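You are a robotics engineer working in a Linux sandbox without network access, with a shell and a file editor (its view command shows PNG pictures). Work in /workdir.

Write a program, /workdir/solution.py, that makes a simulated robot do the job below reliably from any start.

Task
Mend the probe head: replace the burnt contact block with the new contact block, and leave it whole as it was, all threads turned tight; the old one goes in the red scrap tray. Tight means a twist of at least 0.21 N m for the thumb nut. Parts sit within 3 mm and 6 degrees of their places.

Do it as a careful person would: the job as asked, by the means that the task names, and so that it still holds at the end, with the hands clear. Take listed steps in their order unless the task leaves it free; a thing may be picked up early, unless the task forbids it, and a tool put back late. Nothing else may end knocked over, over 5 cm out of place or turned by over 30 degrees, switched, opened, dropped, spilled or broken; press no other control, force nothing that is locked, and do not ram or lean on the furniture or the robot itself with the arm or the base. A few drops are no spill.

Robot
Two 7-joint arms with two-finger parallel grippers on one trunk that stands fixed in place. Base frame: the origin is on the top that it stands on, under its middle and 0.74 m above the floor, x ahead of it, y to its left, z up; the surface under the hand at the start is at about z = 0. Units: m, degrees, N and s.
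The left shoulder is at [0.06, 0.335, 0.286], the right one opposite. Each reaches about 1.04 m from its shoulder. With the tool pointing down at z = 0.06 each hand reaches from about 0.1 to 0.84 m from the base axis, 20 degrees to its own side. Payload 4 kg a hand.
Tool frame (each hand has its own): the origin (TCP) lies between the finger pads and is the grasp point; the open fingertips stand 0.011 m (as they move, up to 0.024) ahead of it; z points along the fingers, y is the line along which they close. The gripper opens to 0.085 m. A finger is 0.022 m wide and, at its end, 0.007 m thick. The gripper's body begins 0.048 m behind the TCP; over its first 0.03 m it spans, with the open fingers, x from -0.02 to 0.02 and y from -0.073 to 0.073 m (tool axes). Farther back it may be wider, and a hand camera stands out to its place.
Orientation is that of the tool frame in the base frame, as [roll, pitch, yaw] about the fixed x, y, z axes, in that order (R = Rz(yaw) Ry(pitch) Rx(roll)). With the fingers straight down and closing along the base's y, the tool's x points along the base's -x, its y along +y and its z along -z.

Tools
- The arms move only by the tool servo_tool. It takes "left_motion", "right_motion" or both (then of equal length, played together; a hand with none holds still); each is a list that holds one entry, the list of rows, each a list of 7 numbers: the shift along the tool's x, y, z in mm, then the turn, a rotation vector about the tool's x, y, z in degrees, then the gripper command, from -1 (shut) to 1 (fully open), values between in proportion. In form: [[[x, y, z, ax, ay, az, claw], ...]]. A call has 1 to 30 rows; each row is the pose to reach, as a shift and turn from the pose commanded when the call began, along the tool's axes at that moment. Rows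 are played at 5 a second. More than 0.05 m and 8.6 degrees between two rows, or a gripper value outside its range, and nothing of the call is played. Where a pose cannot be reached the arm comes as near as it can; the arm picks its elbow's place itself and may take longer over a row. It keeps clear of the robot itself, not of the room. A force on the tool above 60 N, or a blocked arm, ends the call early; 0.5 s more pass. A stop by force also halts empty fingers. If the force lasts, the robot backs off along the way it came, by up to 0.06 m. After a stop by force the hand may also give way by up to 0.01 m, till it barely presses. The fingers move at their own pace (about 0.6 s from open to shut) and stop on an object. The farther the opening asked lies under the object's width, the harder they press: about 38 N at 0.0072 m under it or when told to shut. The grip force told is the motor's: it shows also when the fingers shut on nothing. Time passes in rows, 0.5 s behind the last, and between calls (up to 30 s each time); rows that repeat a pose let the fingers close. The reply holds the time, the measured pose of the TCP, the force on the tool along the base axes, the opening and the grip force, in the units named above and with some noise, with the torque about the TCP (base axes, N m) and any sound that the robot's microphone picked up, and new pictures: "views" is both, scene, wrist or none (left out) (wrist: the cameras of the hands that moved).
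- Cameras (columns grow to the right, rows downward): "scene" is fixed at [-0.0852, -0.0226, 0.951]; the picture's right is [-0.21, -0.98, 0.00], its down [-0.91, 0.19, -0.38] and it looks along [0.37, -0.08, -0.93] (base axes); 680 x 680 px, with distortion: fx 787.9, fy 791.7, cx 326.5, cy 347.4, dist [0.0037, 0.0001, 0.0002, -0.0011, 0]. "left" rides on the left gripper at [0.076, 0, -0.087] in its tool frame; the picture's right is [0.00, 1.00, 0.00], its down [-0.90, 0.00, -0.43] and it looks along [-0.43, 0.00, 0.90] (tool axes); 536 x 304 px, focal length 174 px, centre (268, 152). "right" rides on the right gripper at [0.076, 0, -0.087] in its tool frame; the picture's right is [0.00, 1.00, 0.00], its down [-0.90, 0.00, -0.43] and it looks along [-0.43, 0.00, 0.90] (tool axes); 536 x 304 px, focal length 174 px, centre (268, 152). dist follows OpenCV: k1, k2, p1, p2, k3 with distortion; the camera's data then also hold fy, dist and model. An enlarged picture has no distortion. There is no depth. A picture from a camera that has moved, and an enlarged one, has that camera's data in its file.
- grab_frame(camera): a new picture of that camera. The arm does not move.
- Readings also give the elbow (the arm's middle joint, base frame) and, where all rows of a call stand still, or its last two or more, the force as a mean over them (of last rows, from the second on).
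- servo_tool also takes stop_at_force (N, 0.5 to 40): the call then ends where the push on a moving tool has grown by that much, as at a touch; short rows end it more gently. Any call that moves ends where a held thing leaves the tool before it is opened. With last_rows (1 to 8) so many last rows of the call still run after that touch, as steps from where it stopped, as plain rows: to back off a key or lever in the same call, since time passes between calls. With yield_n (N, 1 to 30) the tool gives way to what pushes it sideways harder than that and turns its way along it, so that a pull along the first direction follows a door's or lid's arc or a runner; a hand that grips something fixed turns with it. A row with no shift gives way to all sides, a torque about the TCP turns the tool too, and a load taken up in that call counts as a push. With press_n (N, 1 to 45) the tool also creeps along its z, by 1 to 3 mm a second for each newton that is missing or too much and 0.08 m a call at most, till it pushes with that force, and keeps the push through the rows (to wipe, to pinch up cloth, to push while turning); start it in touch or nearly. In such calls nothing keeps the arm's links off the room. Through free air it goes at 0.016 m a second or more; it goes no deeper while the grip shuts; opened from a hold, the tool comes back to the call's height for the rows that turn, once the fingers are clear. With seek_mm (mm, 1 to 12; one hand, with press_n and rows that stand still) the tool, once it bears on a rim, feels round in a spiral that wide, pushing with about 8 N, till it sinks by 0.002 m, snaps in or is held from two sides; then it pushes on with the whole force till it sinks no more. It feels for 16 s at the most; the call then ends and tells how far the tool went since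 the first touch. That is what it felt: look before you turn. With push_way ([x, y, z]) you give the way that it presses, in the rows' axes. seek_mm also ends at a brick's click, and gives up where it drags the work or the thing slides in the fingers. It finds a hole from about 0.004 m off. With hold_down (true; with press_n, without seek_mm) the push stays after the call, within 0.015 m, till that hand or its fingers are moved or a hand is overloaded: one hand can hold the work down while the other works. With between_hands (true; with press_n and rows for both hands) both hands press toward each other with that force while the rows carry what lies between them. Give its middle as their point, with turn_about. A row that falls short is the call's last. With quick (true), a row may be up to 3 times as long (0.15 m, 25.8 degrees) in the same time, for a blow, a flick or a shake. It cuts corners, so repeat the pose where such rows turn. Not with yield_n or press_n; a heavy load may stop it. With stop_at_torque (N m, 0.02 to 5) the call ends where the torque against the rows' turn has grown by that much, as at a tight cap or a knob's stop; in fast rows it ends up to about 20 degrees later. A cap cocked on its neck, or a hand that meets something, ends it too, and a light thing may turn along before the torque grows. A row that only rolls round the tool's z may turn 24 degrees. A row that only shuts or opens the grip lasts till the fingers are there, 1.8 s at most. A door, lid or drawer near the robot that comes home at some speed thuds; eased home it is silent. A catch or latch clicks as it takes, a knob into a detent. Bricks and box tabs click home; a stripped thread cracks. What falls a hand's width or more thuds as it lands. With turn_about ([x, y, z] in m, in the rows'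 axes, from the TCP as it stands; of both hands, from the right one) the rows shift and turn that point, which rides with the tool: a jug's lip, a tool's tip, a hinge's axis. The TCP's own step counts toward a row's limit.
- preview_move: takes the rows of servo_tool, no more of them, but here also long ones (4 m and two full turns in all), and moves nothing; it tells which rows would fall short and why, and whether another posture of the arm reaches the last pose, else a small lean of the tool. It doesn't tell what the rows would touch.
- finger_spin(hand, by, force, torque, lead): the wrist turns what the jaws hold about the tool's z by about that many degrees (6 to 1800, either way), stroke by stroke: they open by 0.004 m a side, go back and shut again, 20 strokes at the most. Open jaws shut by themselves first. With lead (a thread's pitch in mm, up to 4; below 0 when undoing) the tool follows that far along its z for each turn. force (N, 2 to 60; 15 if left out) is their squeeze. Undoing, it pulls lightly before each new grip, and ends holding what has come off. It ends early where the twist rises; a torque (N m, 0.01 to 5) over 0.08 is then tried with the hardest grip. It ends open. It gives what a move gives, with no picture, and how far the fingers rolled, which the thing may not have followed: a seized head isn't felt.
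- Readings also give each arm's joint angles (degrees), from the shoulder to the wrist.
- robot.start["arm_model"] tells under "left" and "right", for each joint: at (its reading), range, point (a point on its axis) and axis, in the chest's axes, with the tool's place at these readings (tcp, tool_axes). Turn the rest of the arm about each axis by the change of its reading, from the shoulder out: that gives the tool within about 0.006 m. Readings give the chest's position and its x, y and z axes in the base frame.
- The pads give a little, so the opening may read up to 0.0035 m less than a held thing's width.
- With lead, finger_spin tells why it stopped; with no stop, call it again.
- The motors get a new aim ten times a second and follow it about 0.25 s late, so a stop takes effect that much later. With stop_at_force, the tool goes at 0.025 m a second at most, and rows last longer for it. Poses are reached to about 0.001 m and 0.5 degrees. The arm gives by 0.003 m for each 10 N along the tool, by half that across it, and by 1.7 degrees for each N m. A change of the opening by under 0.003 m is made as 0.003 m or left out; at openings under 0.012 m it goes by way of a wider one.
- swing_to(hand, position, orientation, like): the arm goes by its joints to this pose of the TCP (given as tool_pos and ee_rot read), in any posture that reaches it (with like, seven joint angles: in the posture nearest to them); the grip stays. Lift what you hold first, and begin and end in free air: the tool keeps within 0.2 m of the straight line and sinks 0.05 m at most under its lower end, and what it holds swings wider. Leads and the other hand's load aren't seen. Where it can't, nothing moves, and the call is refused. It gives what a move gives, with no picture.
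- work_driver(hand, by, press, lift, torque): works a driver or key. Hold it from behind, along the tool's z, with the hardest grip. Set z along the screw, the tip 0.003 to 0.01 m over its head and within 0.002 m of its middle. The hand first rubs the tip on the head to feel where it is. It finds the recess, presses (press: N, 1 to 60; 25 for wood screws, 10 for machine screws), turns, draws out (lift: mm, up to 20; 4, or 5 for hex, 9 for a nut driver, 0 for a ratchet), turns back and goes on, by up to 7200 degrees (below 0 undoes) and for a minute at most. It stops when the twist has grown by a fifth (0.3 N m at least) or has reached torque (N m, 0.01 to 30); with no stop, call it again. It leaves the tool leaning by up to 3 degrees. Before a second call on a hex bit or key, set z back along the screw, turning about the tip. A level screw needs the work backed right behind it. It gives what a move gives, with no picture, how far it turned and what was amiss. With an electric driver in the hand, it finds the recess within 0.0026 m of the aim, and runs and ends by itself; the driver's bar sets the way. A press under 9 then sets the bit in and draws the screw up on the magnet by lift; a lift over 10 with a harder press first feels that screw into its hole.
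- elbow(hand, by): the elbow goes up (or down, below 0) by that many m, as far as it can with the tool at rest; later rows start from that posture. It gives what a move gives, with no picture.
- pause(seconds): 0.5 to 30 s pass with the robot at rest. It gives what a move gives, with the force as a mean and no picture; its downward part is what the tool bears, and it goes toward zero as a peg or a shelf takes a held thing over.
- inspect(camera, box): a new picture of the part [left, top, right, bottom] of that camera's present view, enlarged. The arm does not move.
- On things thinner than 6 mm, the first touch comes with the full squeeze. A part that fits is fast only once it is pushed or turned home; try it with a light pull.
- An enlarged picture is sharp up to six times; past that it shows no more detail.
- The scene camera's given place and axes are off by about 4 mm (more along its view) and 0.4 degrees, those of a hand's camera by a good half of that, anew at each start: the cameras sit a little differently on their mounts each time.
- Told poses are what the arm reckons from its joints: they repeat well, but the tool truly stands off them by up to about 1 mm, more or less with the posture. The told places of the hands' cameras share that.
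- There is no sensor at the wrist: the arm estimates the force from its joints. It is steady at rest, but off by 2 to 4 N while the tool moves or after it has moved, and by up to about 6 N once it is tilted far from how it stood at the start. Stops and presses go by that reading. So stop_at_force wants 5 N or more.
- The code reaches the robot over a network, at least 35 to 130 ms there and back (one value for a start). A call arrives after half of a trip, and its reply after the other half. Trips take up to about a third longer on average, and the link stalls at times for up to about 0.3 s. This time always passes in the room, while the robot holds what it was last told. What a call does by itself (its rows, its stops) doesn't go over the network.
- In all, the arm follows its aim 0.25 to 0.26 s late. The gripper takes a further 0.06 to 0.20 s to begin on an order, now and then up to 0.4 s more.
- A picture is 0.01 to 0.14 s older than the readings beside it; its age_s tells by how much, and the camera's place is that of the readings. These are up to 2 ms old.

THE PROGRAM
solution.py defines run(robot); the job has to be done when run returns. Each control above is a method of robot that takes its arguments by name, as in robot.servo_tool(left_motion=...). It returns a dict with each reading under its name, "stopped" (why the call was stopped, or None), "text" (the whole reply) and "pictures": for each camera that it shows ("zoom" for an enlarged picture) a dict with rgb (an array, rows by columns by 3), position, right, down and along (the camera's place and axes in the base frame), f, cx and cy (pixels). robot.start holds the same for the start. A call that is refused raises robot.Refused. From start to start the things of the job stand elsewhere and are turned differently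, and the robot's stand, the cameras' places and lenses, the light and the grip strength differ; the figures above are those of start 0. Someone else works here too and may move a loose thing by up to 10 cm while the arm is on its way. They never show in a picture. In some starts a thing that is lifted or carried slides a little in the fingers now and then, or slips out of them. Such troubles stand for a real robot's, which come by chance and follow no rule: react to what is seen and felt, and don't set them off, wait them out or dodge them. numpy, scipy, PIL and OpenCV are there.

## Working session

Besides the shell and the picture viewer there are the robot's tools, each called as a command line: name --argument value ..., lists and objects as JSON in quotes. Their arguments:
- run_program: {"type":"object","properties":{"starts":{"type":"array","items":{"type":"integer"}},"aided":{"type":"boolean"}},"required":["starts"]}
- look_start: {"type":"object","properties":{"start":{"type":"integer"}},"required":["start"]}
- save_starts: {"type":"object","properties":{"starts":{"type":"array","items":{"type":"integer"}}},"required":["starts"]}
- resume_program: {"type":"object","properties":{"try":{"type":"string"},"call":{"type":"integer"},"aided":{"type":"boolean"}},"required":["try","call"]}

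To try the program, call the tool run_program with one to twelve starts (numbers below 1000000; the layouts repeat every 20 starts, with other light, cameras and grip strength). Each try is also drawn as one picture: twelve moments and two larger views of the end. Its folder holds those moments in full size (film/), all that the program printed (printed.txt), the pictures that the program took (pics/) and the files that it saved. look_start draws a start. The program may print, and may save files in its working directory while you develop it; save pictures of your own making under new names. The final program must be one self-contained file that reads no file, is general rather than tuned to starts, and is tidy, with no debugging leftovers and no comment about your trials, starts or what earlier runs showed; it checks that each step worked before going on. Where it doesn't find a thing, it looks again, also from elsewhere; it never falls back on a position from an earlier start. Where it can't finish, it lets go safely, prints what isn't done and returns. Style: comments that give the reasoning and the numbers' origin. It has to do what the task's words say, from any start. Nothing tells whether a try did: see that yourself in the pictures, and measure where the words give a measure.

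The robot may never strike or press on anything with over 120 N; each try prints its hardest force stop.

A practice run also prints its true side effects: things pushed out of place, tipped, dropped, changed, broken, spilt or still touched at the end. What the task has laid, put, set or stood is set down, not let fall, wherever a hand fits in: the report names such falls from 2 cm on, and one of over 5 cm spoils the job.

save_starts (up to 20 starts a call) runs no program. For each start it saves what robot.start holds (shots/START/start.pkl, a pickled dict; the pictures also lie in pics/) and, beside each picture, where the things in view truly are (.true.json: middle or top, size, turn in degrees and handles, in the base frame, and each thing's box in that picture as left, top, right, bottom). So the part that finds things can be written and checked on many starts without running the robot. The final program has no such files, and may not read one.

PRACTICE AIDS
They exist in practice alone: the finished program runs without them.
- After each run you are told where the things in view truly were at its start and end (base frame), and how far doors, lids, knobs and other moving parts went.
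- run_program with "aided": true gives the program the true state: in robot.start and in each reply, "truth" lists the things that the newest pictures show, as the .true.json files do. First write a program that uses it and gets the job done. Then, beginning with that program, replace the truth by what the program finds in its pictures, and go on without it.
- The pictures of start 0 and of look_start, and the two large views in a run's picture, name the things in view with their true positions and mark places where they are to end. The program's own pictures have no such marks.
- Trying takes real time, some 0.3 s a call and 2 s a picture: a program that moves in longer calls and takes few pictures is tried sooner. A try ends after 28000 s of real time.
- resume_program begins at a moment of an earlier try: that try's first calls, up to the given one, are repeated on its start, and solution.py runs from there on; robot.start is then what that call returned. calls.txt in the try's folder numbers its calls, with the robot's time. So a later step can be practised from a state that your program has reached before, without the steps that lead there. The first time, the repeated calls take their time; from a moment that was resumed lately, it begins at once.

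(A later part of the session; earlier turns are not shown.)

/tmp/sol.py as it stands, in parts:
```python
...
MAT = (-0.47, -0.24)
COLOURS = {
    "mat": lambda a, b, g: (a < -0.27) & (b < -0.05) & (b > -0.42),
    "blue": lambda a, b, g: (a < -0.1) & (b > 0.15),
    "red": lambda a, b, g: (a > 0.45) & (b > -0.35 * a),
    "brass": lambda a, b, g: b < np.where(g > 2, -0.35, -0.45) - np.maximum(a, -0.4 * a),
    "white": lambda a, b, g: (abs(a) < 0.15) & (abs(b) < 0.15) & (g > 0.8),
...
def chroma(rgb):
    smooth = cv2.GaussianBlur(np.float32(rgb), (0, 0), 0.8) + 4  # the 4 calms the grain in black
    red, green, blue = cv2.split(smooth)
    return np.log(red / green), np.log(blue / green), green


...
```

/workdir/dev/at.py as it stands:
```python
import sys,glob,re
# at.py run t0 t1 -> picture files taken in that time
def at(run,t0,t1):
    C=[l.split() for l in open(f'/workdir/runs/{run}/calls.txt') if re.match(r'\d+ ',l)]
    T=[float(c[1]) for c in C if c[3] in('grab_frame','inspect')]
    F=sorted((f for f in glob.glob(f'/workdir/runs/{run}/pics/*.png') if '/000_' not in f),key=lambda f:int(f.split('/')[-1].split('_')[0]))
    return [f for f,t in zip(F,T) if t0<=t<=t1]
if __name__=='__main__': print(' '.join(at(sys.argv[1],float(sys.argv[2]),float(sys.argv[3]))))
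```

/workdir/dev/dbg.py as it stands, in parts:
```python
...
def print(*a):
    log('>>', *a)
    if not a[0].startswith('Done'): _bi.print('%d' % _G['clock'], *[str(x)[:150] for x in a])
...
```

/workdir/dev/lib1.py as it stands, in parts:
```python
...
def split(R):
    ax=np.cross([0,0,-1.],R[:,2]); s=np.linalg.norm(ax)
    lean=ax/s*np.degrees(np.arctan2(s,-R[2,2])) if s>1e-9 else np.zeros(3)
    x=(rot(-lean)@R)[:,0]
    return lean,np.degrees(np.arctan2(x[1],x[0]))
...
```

View /tmp/a.png

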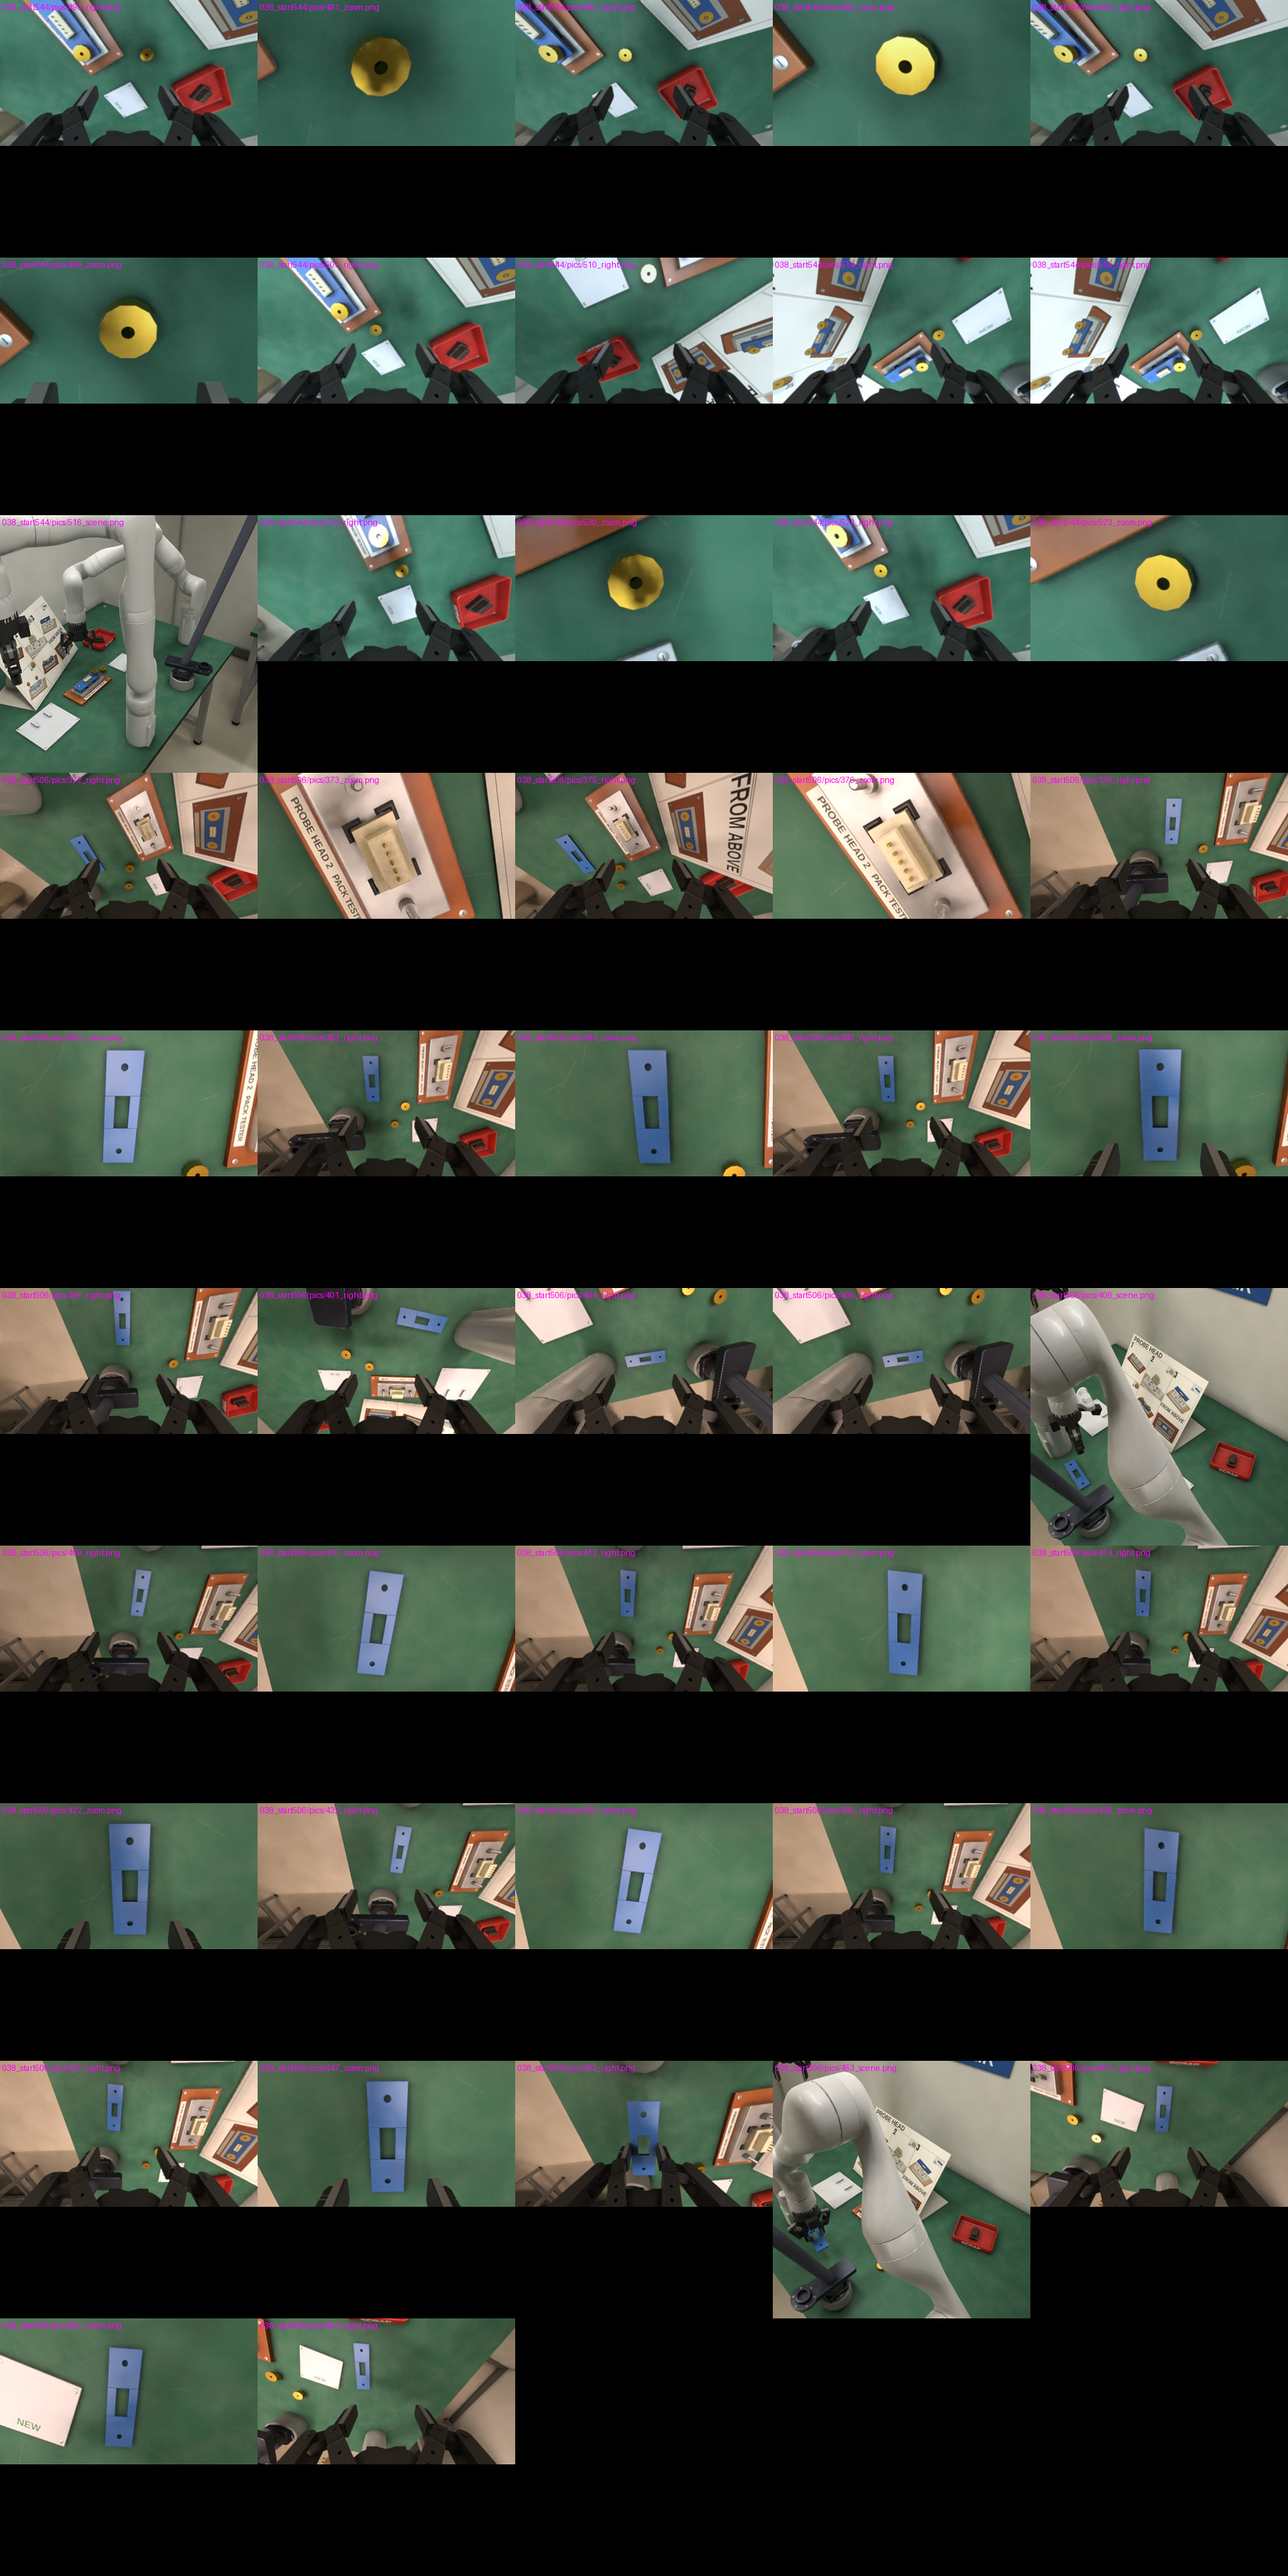

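run_program --starts '[200,201,202,207,210,211,212,213,214,216,218,219]'

```text
start 200: the program ran to its end; ended at 1339 s after 842 calls; force stops 0; side effects: none; picture: runs/039_start200/film.png
truly, at the start (base frame, m): new contact block middle [0.157, -0.273, 0.017], turned -51.0 degrees; clamp plate middle [0.29, 0.033, 0.039], turned -101.0 degrees; thumb nut middle [0.299, 0.081, 0.05], turned -101.0 degrees; thumb nut middle [0.281, -0.014, 0.05], turned -101.0 degrees; burnt contact block middle [0.29, 0.033, 0.04], turned -101.0 degrees; red scrap tray top [0.341, -0.28, 0.004], turned -93.0 degrees; leaflet middle [0.596, -0.071, 0.133], turned -99.0 degrees; red scrap tray middle [0.341, -0.28, 0.015], turned -93.0 degrees
truly, at the end (base frame, m): new contact block middle [0.29, 0.033, 0.04], turned -101.0 degrees; clamp plate middle [0.289, 0.033, 0.039], turned -101.0 degrees; thumb nut middle [0.299, 0.081, 0.05], turned -76.0 degrees; thumb nut middle [0.281, -0.014, 0.05], turned 180.0 degrees; burnt contact block middle [0.341, -0.279, 0.021], turned -66.0 degrees; red scrap tray top [0.341, -0.28, 0.004], turned -93.0 degrees; red scrap tray middle [0.341, -0.28, 0.015], turned -93.0 degrees; leaflet middle [0.596, -0.071, 0.133], turned -99.0 degrees
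Done: find the probe head
Done: find the new block
Done: take off the first thumb nut
Done: take off the second thumb nut
Done: take off the clamp plate
Done: put the burnt block in the tray
Done: fit the new block
Done: fit the clamp plate
Done: screw on the first thumb nut
  stopped in row 8 (left hand): the held thing left the tool; the commanded pose is now the measured one
  stopped in row 5 (left hand): the held thing left the tool; the commanded pose is now the measured one
  stopped in row 6 (left hand): the held thing left the tool; the commanded pose is now the measured one
Done: screw on the second thumb nut
Done: turn both nuts tight
Done: check the result

start 201: the program ran to its end; ended at 1213 s after 717 calls; force stops 0; side effects: none; picture: runs/039_start201/film.png
truly, at the start (base frame, m): new contact block middle [0.147, 0.005, 0.023], turned 145.0 degrees; clamp plate middle [0.256, 0.131, 0.039], turned -133.0 degrees; thumb nut middle [0.289, 0.167, 0.05], turned -133.0 degrees; thumb nut middle [0.224, 0.096, 0.05], turned -133.0 degrees; burnt contact block middle [0.256, 0.131, 0.04], turned -133.0 degrees; red scrap tray top [0.176, -0.15, 0.004], turned -161.0 degrees; leaflet middle [0.498, 0.024, 0.133], turned -144.0 degrees; red scrap tray middle [0.176, -0.15, 0.015], turned -161.0 degrees
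truly, at the end (base frame, m): new contact block middle [0.257, 0.131, 0.04], turned 47.0 degrees; clamp plate middle [0.257, 0.131, 0.039], turned -133.0 degrees; thumb nut middle [0.289, 0.167, 0.05], turned -176.0 degrees; thumb nut middle [0.224, 0.096, 0.05], turned 64.0 degrees; burnt contact block middle [0.176, -0.151, 0.021], turned -122.0 degrees; red scrap tray top [0.176, -0.15, 0.004], turned -161.0 degrees; red scrap tray middle [0.176, -0.15, 0.015], turned -161.0 degrees; leaflet middle [0.498, 0.024, 0.133], turned -144.0 degrees
Done: find the probe head
Done: find the new block
Done: take off the first thumb nut
Done: take off the second thumb nut
Done: take off the clamp plate
Done: put the burnt block in the tray
Done: fit the new block
  stopped in row 10 (right hand): the held thing left the tool; the commanded pose is now the measured one
  the clamp plate has slipped
Done: fit the clamp plate
  stopped in row 5 (right hand): the held thing left the tool; the commanded pose is now the measured one
Done: screw on the first thumb nut
Done: screw on the second thumb nut
Done: turn both nuts tight
Done: check the result

start 202: the program ran to its end; ended at 1441 s after 884 calls; force stops 0; side effects: none; picture: runs/039_start202/film.png
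truly, at the start (base frame, m): new contact block middle [0.138, 0.087, 0.017], turned 125.0 degrees; clamp plate middle [0.277, 0.143, 0.039], turned -75.0 degrees; thumb nut middle [0.265, 0.19, 0.05], turned -75.0 degrees; thumb nut middle [0.289, 0.097, 0.05], turned -75.0 degrees; burnt contact block middle [0.277, 0.143, 0.04], turned -75.0 degrees; red scrap tray top [0.464, -0.121, 0.004], turned -69.0 degrees; leaflet middle [0.486, 0.229, 0.133], turned -86.0 degrees; red scrap tray middle [0.464, -0.121, 0.015], turned -69.0 degrees
truly, at the end (base frame, m): new contact block middle [0.277, 0.143, 0.04], turned 105.0 degrees; clamp plate middle [0.276, 0.144, 0.039], turned -75.0 degrees; thumb nut middle [0.265, 0.19, 0.05], turned -144.0 degrees; thumb nut middle [0.289, 0.097, 0.05], turned -180.0 degrees; burnt contact block middle [0.465, -0.121, 0.021], turned -152.0 degrees; red scrap tray top [0.464, -0.121, 0.004], turned -69.0 degrees; red scrap tray middle [0.464, -0.121, 0.015], turned -69.0 degrees; leaflet middle [0.486, 0.229, 0.133], turned -86.0 degrees
Done: find the probe head
Done: find the new block
Done: take off the first thumb nut
  stopped in row 4 (right hand): the held thing left the tool; the commanded pose is now the measured one
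Done: take off the second thumb nut
Done: take off the clamp plate
Done: put the burnt block in the tray
Done: fit the new block
Done: fit the clamp plate
  stopped in row 10 (right hand): the held thing left the tool; the commanded pose is now the measured one
Done: screw on the first thumb nut
  stopped in row 4 (right hand): the held thing left the tool; the commanded pose is now the measured one
Done: screw on the second thumb nut
Done: turn both nuts tight
Done: check the result

start 207: the program ran to its end; ended at 1268 s after 718 calls; force stops 0; side effects: none; picture: runs/039_start207/film.png
truly, at the start (base frame, m): new contact block middle [0.194, -0.056, 0.017], turned -171.0 degrees; clamp plate middle [0.256, 0.185, 0.039], turned -78.0 degrees; thumb nut middle [0.247, 0.232, 0.05], turned -78.0 degrees; thumb nut middle [0.266, 0.138, 0.05], turned -78.0 degrees; burnt contact block middle [0.256, 0.185, 0.04], turned -78.0 degrees; red scrap tray top [0.339, -0.178, 0.004], turned -53.0 degrees; leaflet middle [0.474, 0.27, 0.133], turned -67.0 degrees; red scrap tray middle [0.339, -0.178, 0.015], turned -53.0 degrees
truly, at the end (base frame, m): new contact block middle [0.256, 0.185, 0.04], turned -78.0 degrees; clamp plate middle [0.255, 0.185, 0.039], turned -79.0 degrees; thumb nut middle [0.247, 0.232, 0.049], turned 104.0 degrees; thumb nut middle [0.266, 0.138, 0.05], turned 179.0 degrees; burnt contact block middle [0.338, -0.178, 0.021], turned -150.0 degrees; red scrap tray top [0.339, -0.178, 0.004], turned -53.0 degrees; red scrap tray middle [0.339, -0.178, 0.015], turned -53.0 degrees
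Done: find the probe head
Done: find the new block
Done: take off the first thumb nut
Done: take off the second thumb nut
Done: take off the clamp plate
Done: put the burnt block in the tray
Done: fit the new block
Done: fit the clamp plate
Done: screw on the first thumb nut
Done: screw on the second thumb nut
Done: turn both nuts tight
Done: check the result

start 210: the program ran to its end; ended at 1235 s after 721 calls; force stops 0; side effects: none; picture: runs/039_start210/film.png
truly, at the start (base frame, m): new contact block middle [0.435, 0.235, 0.017], turned -145.0 degrees; clamp plate middle [0.308, 0.187, 0.039], turned -89.0 degrees; thumb nut middle [0.307, 0.235, 0.05], turned -89.0 degrees; thumb nut middle [0.309, 0.139, 0.05], turned -89.0 degrees; burnt contact block middle [0.308, 0.187, 0.04], turned -89.0 degrees; red scrap tray top [0.524, -0.1, 0.004], turned -111.0 degrees; leaflet middle [0.606, 0.301, 0.133], turned -87.0 degrees; red scrap tray middle [0.524, -0.1, 0.015], turned -111.0 degrees
truly, at the end (base frame, m): new contact block middle [0.308, 0.187, 0.04], turned -89.0 degrees; clamp plate middle [0.309, 0.187, 0.039], turned -89.0 degrees; thumb nut middle [0.307, 0.235, 0.05], turned -27.0 degrees; thumb nut middle [0.309, 0.139, 0.05], turned 60.0 degrees; burnt contact block middle [0.525, -0.099, 0.021], turned -153.0 degrees; red scrap tray top [0.525, -0.1, 0.004], turned -111.0 degrees; red scrap tray middle [0.525, -0.1, 0.015], turned -111.0 degrees
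Done: find the probe head
Done: find the new block
Done: take off the first thumb nut
Done: take off the second thumb nut
Done: take off the clamp plate
Done: put the burnt block in the tray
Done: fit the new block
Done: fit the clamp plate
Done: screw on the first thumb nut
Done: screw on the second thumb nut
Done: turn both nuts tight
Done: check the result

start 211: the program ran to its end; ended at 1574 s after 1044 calls; force stops 0; side effects: none; picture: runs/039_start211/film.png
truly, at the start (base frame, m): new contact block middle [0.107, 0.159, 0.017], turned 172.0 degrees; clamp plate middle [0.362, 0.124, 0.039], turned -150.0 degrees; thumb nut middle [0.404, 0.148, 0.05], turned -150.0 degrees; thumb nut middle [0.321, 0.1, 0.05], turned -150.0 degrees; burnt contact block middle [0.362, 0.124, 0.04], turned -150.0 degrees; leaflet middle [0.545, -0.056, 0.133], turned -165.0 degrees; red scrap tray middle [0.172, -0.13, 0.015], turned 171.0 degrees
truly, at the end (base frame, m): new contact block middle [0.561, 0.11, 0.017], turned -23.0 degrees; clamp plate middle [0.244, 0.31, 0.003], turned -106.0 degrees; thumb nut middle [0.218, 0.133, 0.008], turned 8.0 degrees; thumb nut middle [0.349, 0.225, 0.008], turned -17.0 degrees; burnt contact block middle [0.173, -0.13, 0.021], turned 104.0 degrees; red scrap tray top [0.172, -0.13, 0.004], turned 171.0 degrees; leaflet middle [0.545, -0.056, 0.133], turned -165.0 degrees
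Done: find the probe head
  the new block is nowhere to be seen
Done: find the new block
Done: take off the first thumb nut
  the second thumb nut has slipped
Done: take off the second thumb nut
  the clamp plate has slipped
Done: take off the clamp plate
  the burnt block is nowhere to be seen
Done: put the burnt block in the tray
  the new block is nowhere to be seen
  the new block is nowhere to be seen
  the new block is nowhere to be seen
  the new block is nowhere to be seen
  the new block is nowhere to be seen
  the new block is nowhere to be seen
  the new block is nowhere to be seen
  the new block is nowhere to be seen
Stopped: sixteen attempts at the new block have failed.  Not done: fit the new block; fit the clamp plate; screw on the first thumb nut; screw on the second thumb nut; turn both nuts tight; check the result.

start 212: the program ran to its end; ended at 1289 s after 782 calls; force stops 0; side effects: none; picture: runs/039_start212/film.png
truly, at the start (base frame, m): new contact block middle [0.335, 0.021, 0.017], turned 173.0 degrees; clamp plate middle [0.199, 0.031, 0.039], turned -99.0 degrees; thumb nut middle [0.207, 0.078, 0.05], turned -99.0 degrees; thumb nut middle [0.192, -0.017, 0.05], turned -99.0 degrees; burnt contact block middle [0.199, 0.031, 0.04], turned -99.0 degrees; red scrap tray top [0.324, -0.268, 0.004], turned -96.0 degrees; leaflet middle [0.53, 0.06, 0.133], turned -100.0 degrees; red scrap tray middle [0.324, -0.268, 0.015], turned -96.0 degrees
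truly, at the end (base frame, m): new contact block middle [0.199, 0.031, 0.04], turned -99.0 degrees; clamp plate middle [0.199, 0.031, 0.039], turned -99.0 degrees; thumb nut middle [0.207, 0.078, 0.05], turned 37.0 degrees; thumb nut middle [0.192, -0.017, 0.05], turned 88.0 degrees; burnt contact block middle [0.324, -0.267, 0.021], turned -166.0 degrees; red scrap tray top [0.324, -0.268, 0.004], turned -96.0 degrees; red scrap tray middle [0.324, -0.268, 0.015], turned -96.0 degrees; leaflet middle [0.53, 0.06, 0.133], turned -100.0 degrees
Done: find the probe head
Done: find the new block
Done: take off the first thumb nut
Done: take off the second thumb nut
Done: take off the clamp plate
Done: put the burnt block in the tray
Done: fit the new block
Done: fit the clamp plate
  the jaws missed the first thumb nut
Done: screw on the first thumb nut
Done: screw on the second thumb nut
Done: turn both nuts tight
Done: check the result

start 213: the program ran to its end; ended at 1210 s after 697 calls; force stops 0; side effects: none; picture: runs/039_start213/film.png
truly, at the start (base frame, m): new contact block middle [0.151, -0.218, 0.017], turned 91.0 degrees; clamp plate middle [0.311, 0.024, 0.039], turned -103.0 degrees; thumb nut middle [0.322, 0.071, 0.05], turned -103.0 degrees; thumb nut middle [0.3, -0.023, 0.05], turned -103.0 degrees; burnt contact block middle [0.311, 0.024, 0.04], turned -103.0 degrees; red scrap tray top [0.358, -0.305, 0.004], turned -103.0 degrees; leaflet middle [0.601, -0.106, 0.133], turned -107.0 degrees; red scrap tray middle [0.358, -0.305, 0.015], turned -103.0 degrees
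truly, at the end (base frame, m): new contact block middle [0.311, 0.024, 0.04], turned 76.0 degrees; clamp plate middle [0.31, 0.024, 0.039], turned -104.0 degrees; thumb nut middle [0.322, 0.071, 0.05], turned 85.0 degrees; thumb nut middle [0.3, -0.023, 0.05], turned -132.0 degrees; burnt contact block middle [0.363, -0.281, 0.021], turned -64.0 degrees; red scrap tray top [0.358, -0.305, 0.004], turned -103.0 degrees; red scrap tray middle [0.358, -0.305, 0.015], turned -103.0 degrees; leaflet middle [0.601, -0.106, 0.133], turned -107.0 degrees
Done: find the probe head
Done: find the new block
Done: take off the first thumb nut
Done: take off the second thumb nut
Done: take off the clamp plate
Done: put the burnt block in the tray
Done: fit the new block
Done: fit the clamp plate
Done: screw on the first thumb nut
Done: screw on the second thumb nut
Done: turn both nuts tight
Done: check the result

start 214: the program ran to its end; ended at 1168 s after 668 calls; force stops 0; side effects: none; picture: runs/039_start214/film.png
truly, at the start (base frame, m): new contact block middle [0.141, 0.212, 0.017], turned -57.0 degrees; clamp plate middle [0.288, 0.178, 0.039], turned -86.0 degrees; thumb nut middle [0.285, 0.226, 0.05], turned -86.0 degrees; thumb nut middle [0.291, 0.13, 0.05], turned -86.0 degrees; burnt contact block middle [0.288, 0.178, 0.04], turned -86.0 degrees; red scrap tray top [0.455, -0.157, 0.004], turned -85.0 degrees; leaflet middle [0.554, 0.29, 0.133], turned -76.0 degrees; red scrap tray middle [0.455, -0.157, 0.015], turned -85.0 degrees
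truly, at the end (base frame, m): new contact block middle [0.288, 0.178, 0.04], turned 94.0 degrees; clamp plate middle [0.288, 0.177, 0.039], turned -86.0 degrees; thumb nut middle [0.285, 0.226, 0.05], turned -116.0 degrees; thumb nut middle [0.291, 0.13, 0.05], turned -78.0 degrees; burnt contact block middle [0.455, -0.158, 0.021], turned -156.0 degrees; red scrap tray top [0.455, -0.157, 0.004], turned -85.0 degrees; red scrap tray middle [0.455, -0.157, 0.015], turned -85.0 degrees
Done: find the probe head
Done: find the new block
Done: take off the first thumb nut
Done: take off the second thumb nut
Done: take off the clamp plate
Done: put the burnt block in the tray
Done: fit the new block
Done: fit the clamp plate
Done: screw on the first thumb nut
Done: screw on the second thumb nut
Done: turn both nuts tight
Done: check the result

start 216: the program ran to its end; ended at 1196 s after 703 calls; force stops 0; side effects: none; picture: runs/039_start216/film.png
truly, at the start (base frame, m): new contact block middle [0.307, 0.078, 0.023], turned -166.0 degrees; clamp plate middle [0.437, 0.182, 0.039], turned -146.0 degrees; thumb nut middle [0.477, 0.209, 0.05], turned -146.0 degrees; thumb nut middle [0.397, 0.155, 0.05], turned -146.0 degrees; burnt contact block middle [0.437, 0.182, 0.04], turned -146.0 degrees; red scrap tray top [0.255, -0.117, 0.004], turned -158.0 degrees; leaflet middle [0.597, 0.044, 0.133], turned -139.0 degrees; red scrap tray middle [0.255, -0.117, 0.015], turned -158.0 degrees
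truly, at the end (base frame, m): new contact block middle [0.437, 0.182, 0.04], turned -146.0 degrees; clamp plate middle [0.437, 0.183, 0.039], turned -146.0 degrees; thumb nut middle [0.477, 0.209, 0.05], turned 111.0 degrees; thumb nut middle [0.397, 0.155, 0.05], turned 143.0 degrees; burnt contact block middle [0.254, -0.116, 0.021], turned 113.0 degrees; red scrap tray top [0.255, -0.117, 0.004], turned -158.0 degrees; red scrap tray middle [0.255, -0.117, 0.015], turned -158.0 degrees; leaflet middle [0.597, 0.044, 0.133], turned -139.0 degrees
Done: find the probe head
Done: find the new block
Done: take off the first thumb nut
Done: take off the second thumb nut
Done: take off the clamp plate
Done: put the burnt block in the tray
Done: fit the new block
Done: fit the clamp plate
Done: screw on the first thumb nut
Done: screw on the second thumb nut
Done: turn both nuts tight
Done: check the result

start 218: the program ran to its end; ended at 1197 s after 713 calls; force stops 0; side effects: none; picture: runs/039_start218/film.png
truly, at the start (base frame, m): new contact block middle [0.142, 0.182, 0.017], turned -51.0 degrees; clamp plate middle [0.275, 0.148, 0.039], turned -98.0 degrees; thumb nut middle [0.282, 0.196, 0.05], turned -98.0 degrees; thumb nut middle [0.268, 0.101, 0.05], turned -98.0 degrees; burnt contact block middle [0.275, 0.148, 0.04], turned -98.0 degrees; red scrap tray top [0.443, -0.168, 0.004], turned -94.0 degrees; leaflet middle [0.571, 0.222, 0.133], turned -108.0 degrees; red scrap tray middle [0.443, -0.168, 0.015], turned -94.0 degrees
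truly, at the end (base frame, m): new contact block middle [0.275, 0.148, 0.04], turned -98.0 degrees; clamp plate middle [0.275, 0.149, 0.039], turned -98.0 degrees; thumb nut middle [0.282, 0.196, 0.049], turned -44.0 degrees; thumb nut middle [0.268, 0.101, 0.05], turned 150.0 degrees; burnt contact block middle [0.444, -0.167, 0.021], turned -156.0 degrees; red scrap tray top [0.443, -0.168, 0.004], turned -94.0 degrees; red scrap tray middle [0.443, -0.168, 0.015], turned -94.0 degrees
Done: find the probe head
Done: find the new block
Done: take off the first thumb nut
Done: take off the second thumb nut
Done: take off the clamp plate
Done: put the burnt block in the tray
Done: fit the new block
Done: fit the clamp plate
Done: screw on the first thumb nut
Done: screw on the second thumb nut
Done: turn both nuts tight
Done: check the result

start 219: the program ran to its end; ended at 1163 s after 671 calls; force stops 0; side effects: none; picture: runs/039_start219/film.png
truly, at the start (base frame, m): new contact block middle [0.162, 0.163, 0.017], turned 122.0 degrees; clamp plate middle [0.263, 0.203, 0.039], turned -83.0 degrees; thumb nut middle [0.257, 0.25, 0.05], turned -83.0 degrees; thumb nut middle [0.268, 0.155, 0.05], turned -83.0 degrees; burnt contact block middle [0.263, 0.203, 0.04], turned -83.0 degrees; red scrap tray top [0.46, -0.086, 0.004], turned -99.0 degrees; red scrap tray middle [0.46, -0.086, 0.015], turned -99.0 degrees; leaflet middle [0.449, 0.315, 0.133], turned -78.0 degrees
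truly, at the end (base frame, m): new contact block middle [0.263, 0.203, 0.04], turned 97.0 degrees; clamp plate middle [0.263, 0.203, 0.039], turned -83.0 degrees; thumb nut middle [0.257, 0.25, 0.05], turned -158.0 degrees; thumb nut middle [0.268, 0.155, 0.05], turned 174.0 degrees; burnt contact block middle [0.46, -0.085, 0.021], turned -148.0 degrees; red scrap tray top [0.46, -0.086, 0.004], turned -99.0 degrees; red scrap tray middle [0.46, -0.086, 0.015], turned -99.0 degrees
Done: find the probe head
Done: find the new block
Done: take off the first thumb nut
Done: take off the second thumb nut
Done: take off the clamp plate
Done: put the burnt block in the tray
Done: fit the new block
Done: fit the clamp plate
Done: screw on the first thumb nut
Done: screw on the second thumb nut
Done: turn both nuts tight
Done: check the result
```

View /workdir/runs/039_start211/film.png

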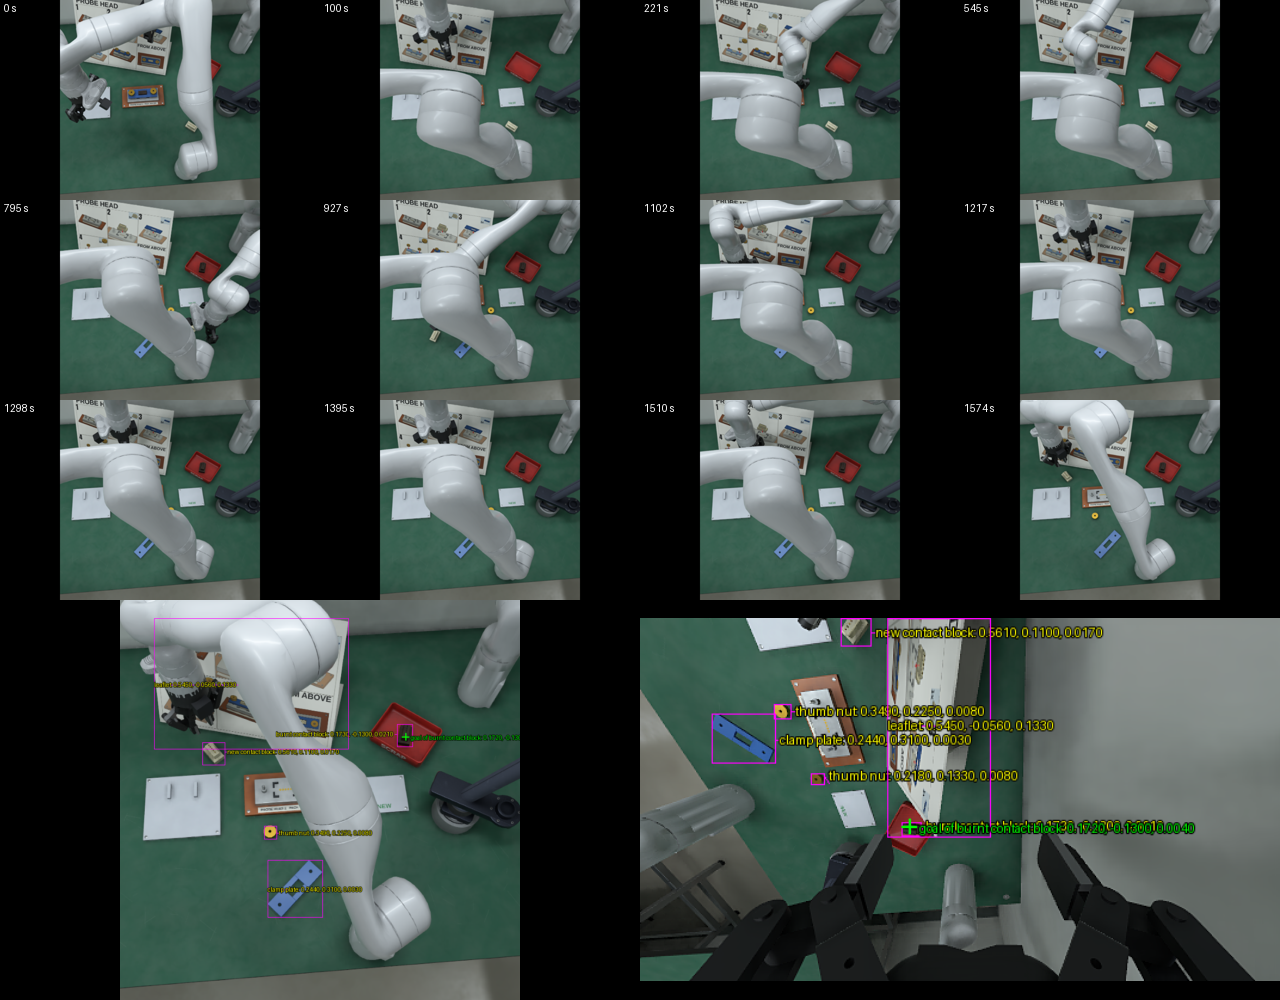

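```bash
cd /workdir/dev && cp p1.py p1_v4.py; cp p2.py p2_v4.py; cat ../mont.py; awk '$2>480 && $2<900' ../runs/039_start211/calls.txt | awk '{printf "%d:%s ", $2,substr($4,1,1)}'; sed -n 400,402p ../runs/039_start211/calls.txt
```

```text
import sys
from PIL import Image, ImageDraw
def mont(files,out,cols=3,w=None):
    ims=[Image.open(f).convert('RGB') for f in files]
    if w: ims=[i.resize((w,int(i.height*w/i.width)),Image.LANCZOS) for i in ims]
    W=max(i.width for i in ims);H=max(i.height for i in ims)
    rows=(len(ims)+cols-1)//cols
    m=Image.new('RGB',(W*cols,H*rows))
    d=ImageDraw.Draw(m)
    for k,i in enumerate(ims):
        m.paste(i,((k%cols)*W,(k//cols)*H))
        d.text(((k%cols)*W+3,(k//cols)*H+3),'/'.join(files[k].split('/')[-3:]),fill=(255,0,255))
    m.save(out)
if __name__=='__main__':
    mont(sys.argv[4:],sys.argv[1],int(sys.argv[2]),int(sys.argv[3]) or None)
485:s 487:s 488:s 489:s 496:s 496:i 497:s 498:s 505:s 506:s 507:s 508:s 515:s 515:i 516:s 517:s 523:s 525:s 526:s 527:s 533:s 533:i 534:s 535:s 542:s 543:s 544:s 544:g 544:g 545:p 548:s 551:s 553:s 554:s 556:s 557:s 558:s 558:p 559:s 560:g 560:i 561:s 562:g 562:i 565:p 567:s 567:g 567:i 569:s 569:g 569:i 572:p 576:s 578:e 578:g 578:i 580:s 580:g 580:i 583:p 589:s 591:e 591:g 591:i 593:s 593:g 593:i 595:g 596:p 597:s 600:s 600:i 603:s 604:s 606:s 606:g 606:g 606:p 609:s 612:s 614:s 615:s 616:s 618:s 618:p 619:s 619:g 619:i 621:s 621:g 621:i 624:p 628:s 628:g 628:p 632:s 632:g 632:p 638:s 638:g 638:g 638:g 638:p 642:s 642:g 642:i 644:s 644:g 644:i 645:p 648:s 648:g 648:i 650:s 650:g 650:i 656:p 660:s 660:g 660:i 662:s 662:g 662:p 668:s 669:e 669:g 669:i 671:s 671:g 671:i 677:g 677:g 677:p 678:p 678:p 678:p 678:p 678:p 683:s 683:g 683:p 683:p 683:p 683:p 683:p 685:s 687:e 689:s 691:e 693:s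 693:g 693:p 693:p 693:p 693:p 693:p 695:s 696:s 697:s 697:g 697:p 699:s 701:s 701:e 703:s 704:e 706:s 708:s 709:s 709:g 709:g 709:p 712:s 712:g 712:g 717:s 719:e 719:p 724:s 724:g 724:i 726:s 726:g 726:i 732:g 732:p 733:s 736:s 736:i 738:s 740:s 742:s 742:p 745:s 747:e 747:i 750:s 752:s 754:s 755:s 756:s 756:p 758:s 758:g 758:i 760:s 760:g 760:i 767:s 774:s 776:s 777:s 777:p 783:s 783:g 783:p 787:s 788:e 788:g 788:i 790:s 790:g 790:p 790:p 795:s 795:g 795:g 795:g 795:p 798:s 798:g 798:g 798:p 801:s 801:g 802:p 805:s 805:g 805:p 811:s 812:e 813:g 813:p 816:s 816:g 816:g 817:p 821:s 821:g 821:p 824:s 826:e 826:g 826:i 828:s 828:g 828:p 834:s 835:e 836:g 836:p 839:s 839:g 839:p 843:s 844:e 844:g 844:i 846:s 846:g 846:i 846:p 852:s 854:e 854:g 855:s 859:s 859:p 867:s 867:g 867:i 869:s 869:g 869:i 874:g 874:p 876:s 880:s 880:i 883:s 884:s 887:s 887:g 887:g 887:p 889:s 890:s 892:s 894:s 895:s 896:s 899:s 400 693.4 s preview_move
401 693.5 s preview_move
402 693.6 s preview_move
```

```bash
cd /workdir/dev && python ../mont.py /tmp/a.png 5 330 $(python at.py 039_start211 619 672 | tr ' ' '\n' | grep -v scene | head -15) $(python at.py 039_start211 780 945 | tr ' ' '\n' | grep -v scene| head -35)
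```

```text
(no output)
```

View /tmp/a.png

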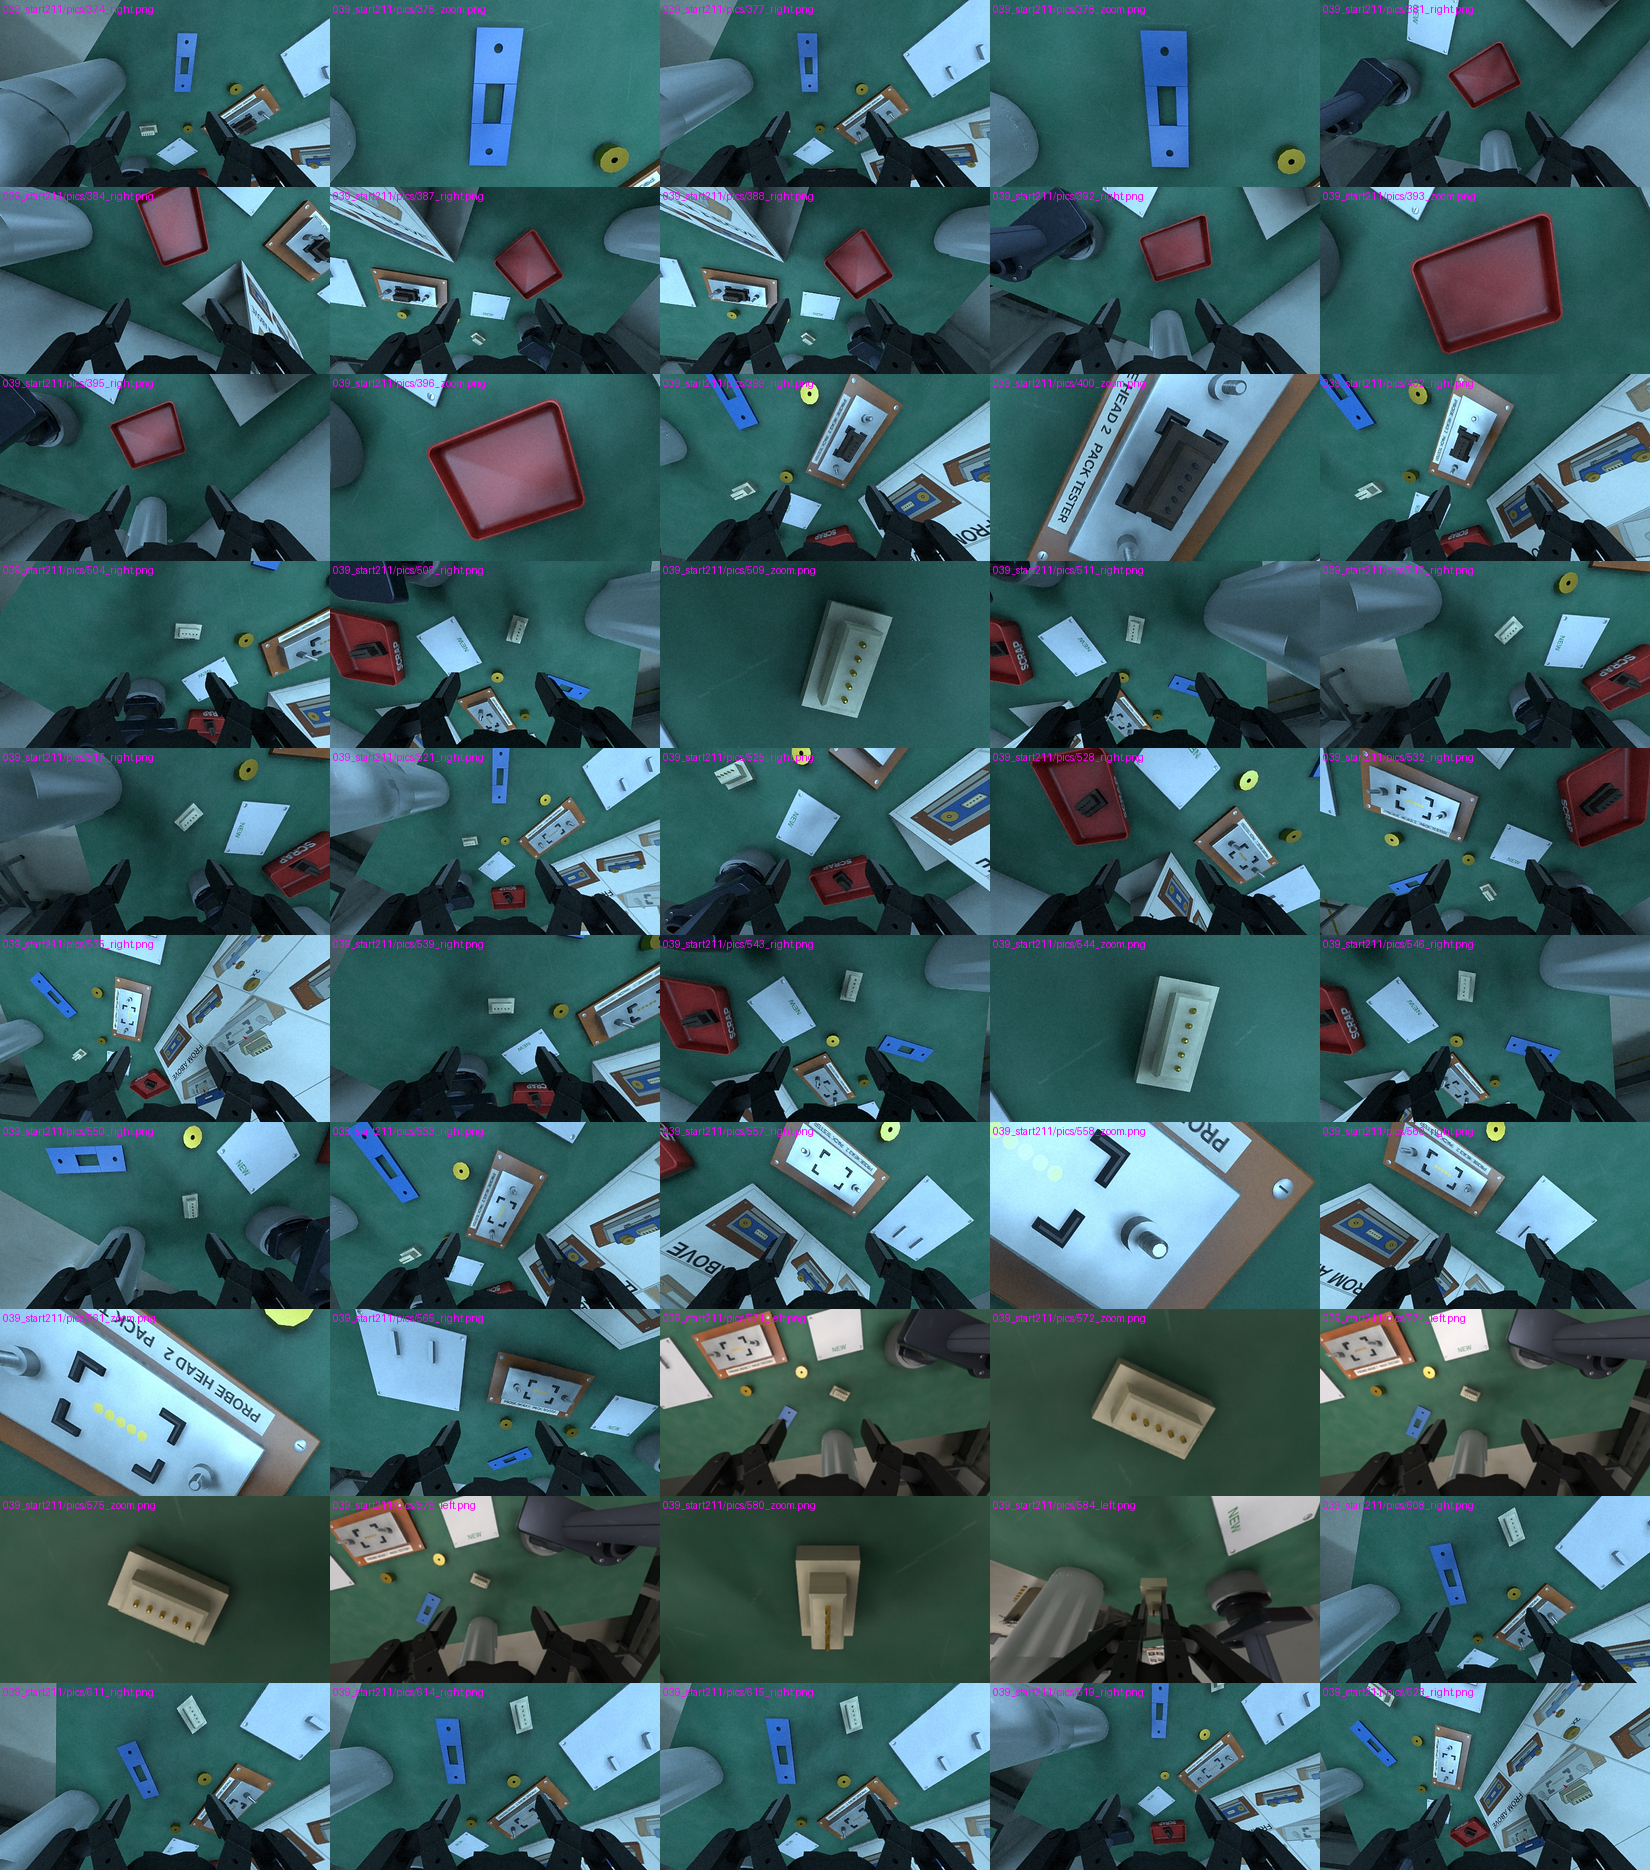

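```bash
cd /workdir/dev && cat > t26.py <<'E'
import sys; sys.path.insert(0,'/tmp')
from sol import *; import glob,re
np.set_printoptions(precision=2,suppress=True,linewidth=200)
F={}
for f in glob.glob('/workdir/runs/*/pics/000_*.png')+glob.glob('/workdir/shots/*/pics/000_*.png'):
    m=re.search(r'(?:start|shots/)(\d+)',f)
    if m: F.setdefault((int(m[1]),f.split('_')[-1][:-4]),f)
R=[]
for k,f in sorted(F.items()):
    rgb=cv2.imread(f)[...,::-1]; a,b,g=chroma(rgb)
    m=COLOURS['mat'](a,b,g); old=np.median(a[m])-MAT[0],np.median(b[m])-MAT[1]
    c=old
    for _ in range(10):
        m=COLOURS['mat'](a-c[0],b-c[1],g); c=np.median(a[m])-MAT[0],np.median(b[m])-MAT[1]
    m2=(a+b<-0.4)&(a<0)&(b<0.15); c2=np.median(a[m2])-MAT[0],np.median(b[m2])-MAT[1]
    r=np.float32(rgb); grain=np.median(abs(r-cv2.GaussianBlur(r,(0,0),1.5))[m])
    R.append((k,np.r_[old,c,c2,np.median(g[m]),m.mean(),grain]))
A=np.array([r for _,r in R]); print(len(A)); print(A.mean(0),A.std(0),A.min(0),A.max(0),sep='\n')
for k,r in R:
    if abs(r[2:4]).max()>0.11 or abs(r[2:4]-r[4:6]).max()>0.01 or r[-1]>1.8 or r[6]<55 or r[6]>128: print(k,r)
E
python t26.py
```

```text
444
[ 0.01  0.01  0.01  0.01  0.01  0.01 92.    0.38  0.92]
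[ 0.05  0.04  0.04  0.04  0.04  0.04 12.24  0.08  0.33]
[-0.43 -0.11 -0.31 -0.11 -0.3  -0.11 64.01  0.12  0.47]
[  0.15   0.18   0.16   0.22   0.16   0.22 137.09   0.61   1.74]
(5, 'scene') [ 0.13 -0.07  0.13 -0.07  0.13 -0.07 84.47  0.4   1.07]
(8, 'left') [  0.06  -0.02   0.06  -0.02   0.06  -0.02 137.09   0.38   1.  ]
(52, 'left') [ 0.12 -0.07  0.12 -0.06  0.12 -0.06 78.71  0.34  1.1 ]
(102, 'right') [ 0.1  -0.11  0.1  -0.11  0.11 -0.11 93.72  0.4   0.72]
(201, 'right') [  0.12  -0.08   0.13  -0.08   0.13  -0.08 113.11   0.35   1.16]
(201, 'scene') [  0.1   -0.04   0.1   -0.04   0.1   -0.04 129.07   0.5    1.08]
(207, 'scene') [ 0.15 -0.09  0.16 -0.08  0.16 -0.08 86.45  0.38  1.15]
(211, 'right') [-0.43  0.18 -0.31  0.22 -0.3   0.22 98.81  0.45  1.64]
(212, 'scene') [-0.03  0.12 -0.03  0.12 -0.03  0.12 89.07  0.42  0.64]
(506, 'right') [ 0.14 -0.06  0.14 -0.06  0.14 -0.06 87.95  0.31  0.65]
(511, 'left') [  0.01  -0.     0.01  -0.     0.01  -0.   136.98   0.37   1.74]
(533, 'right') [ 0.12 -0.08  0.13 -0.07  0.13 -0.07 84.39  0.34  1.35]
(536, 'right') [  0.12  -0.01   0.13  -0.01   0.12  -0.01 121.8    0.35   1.23]
```

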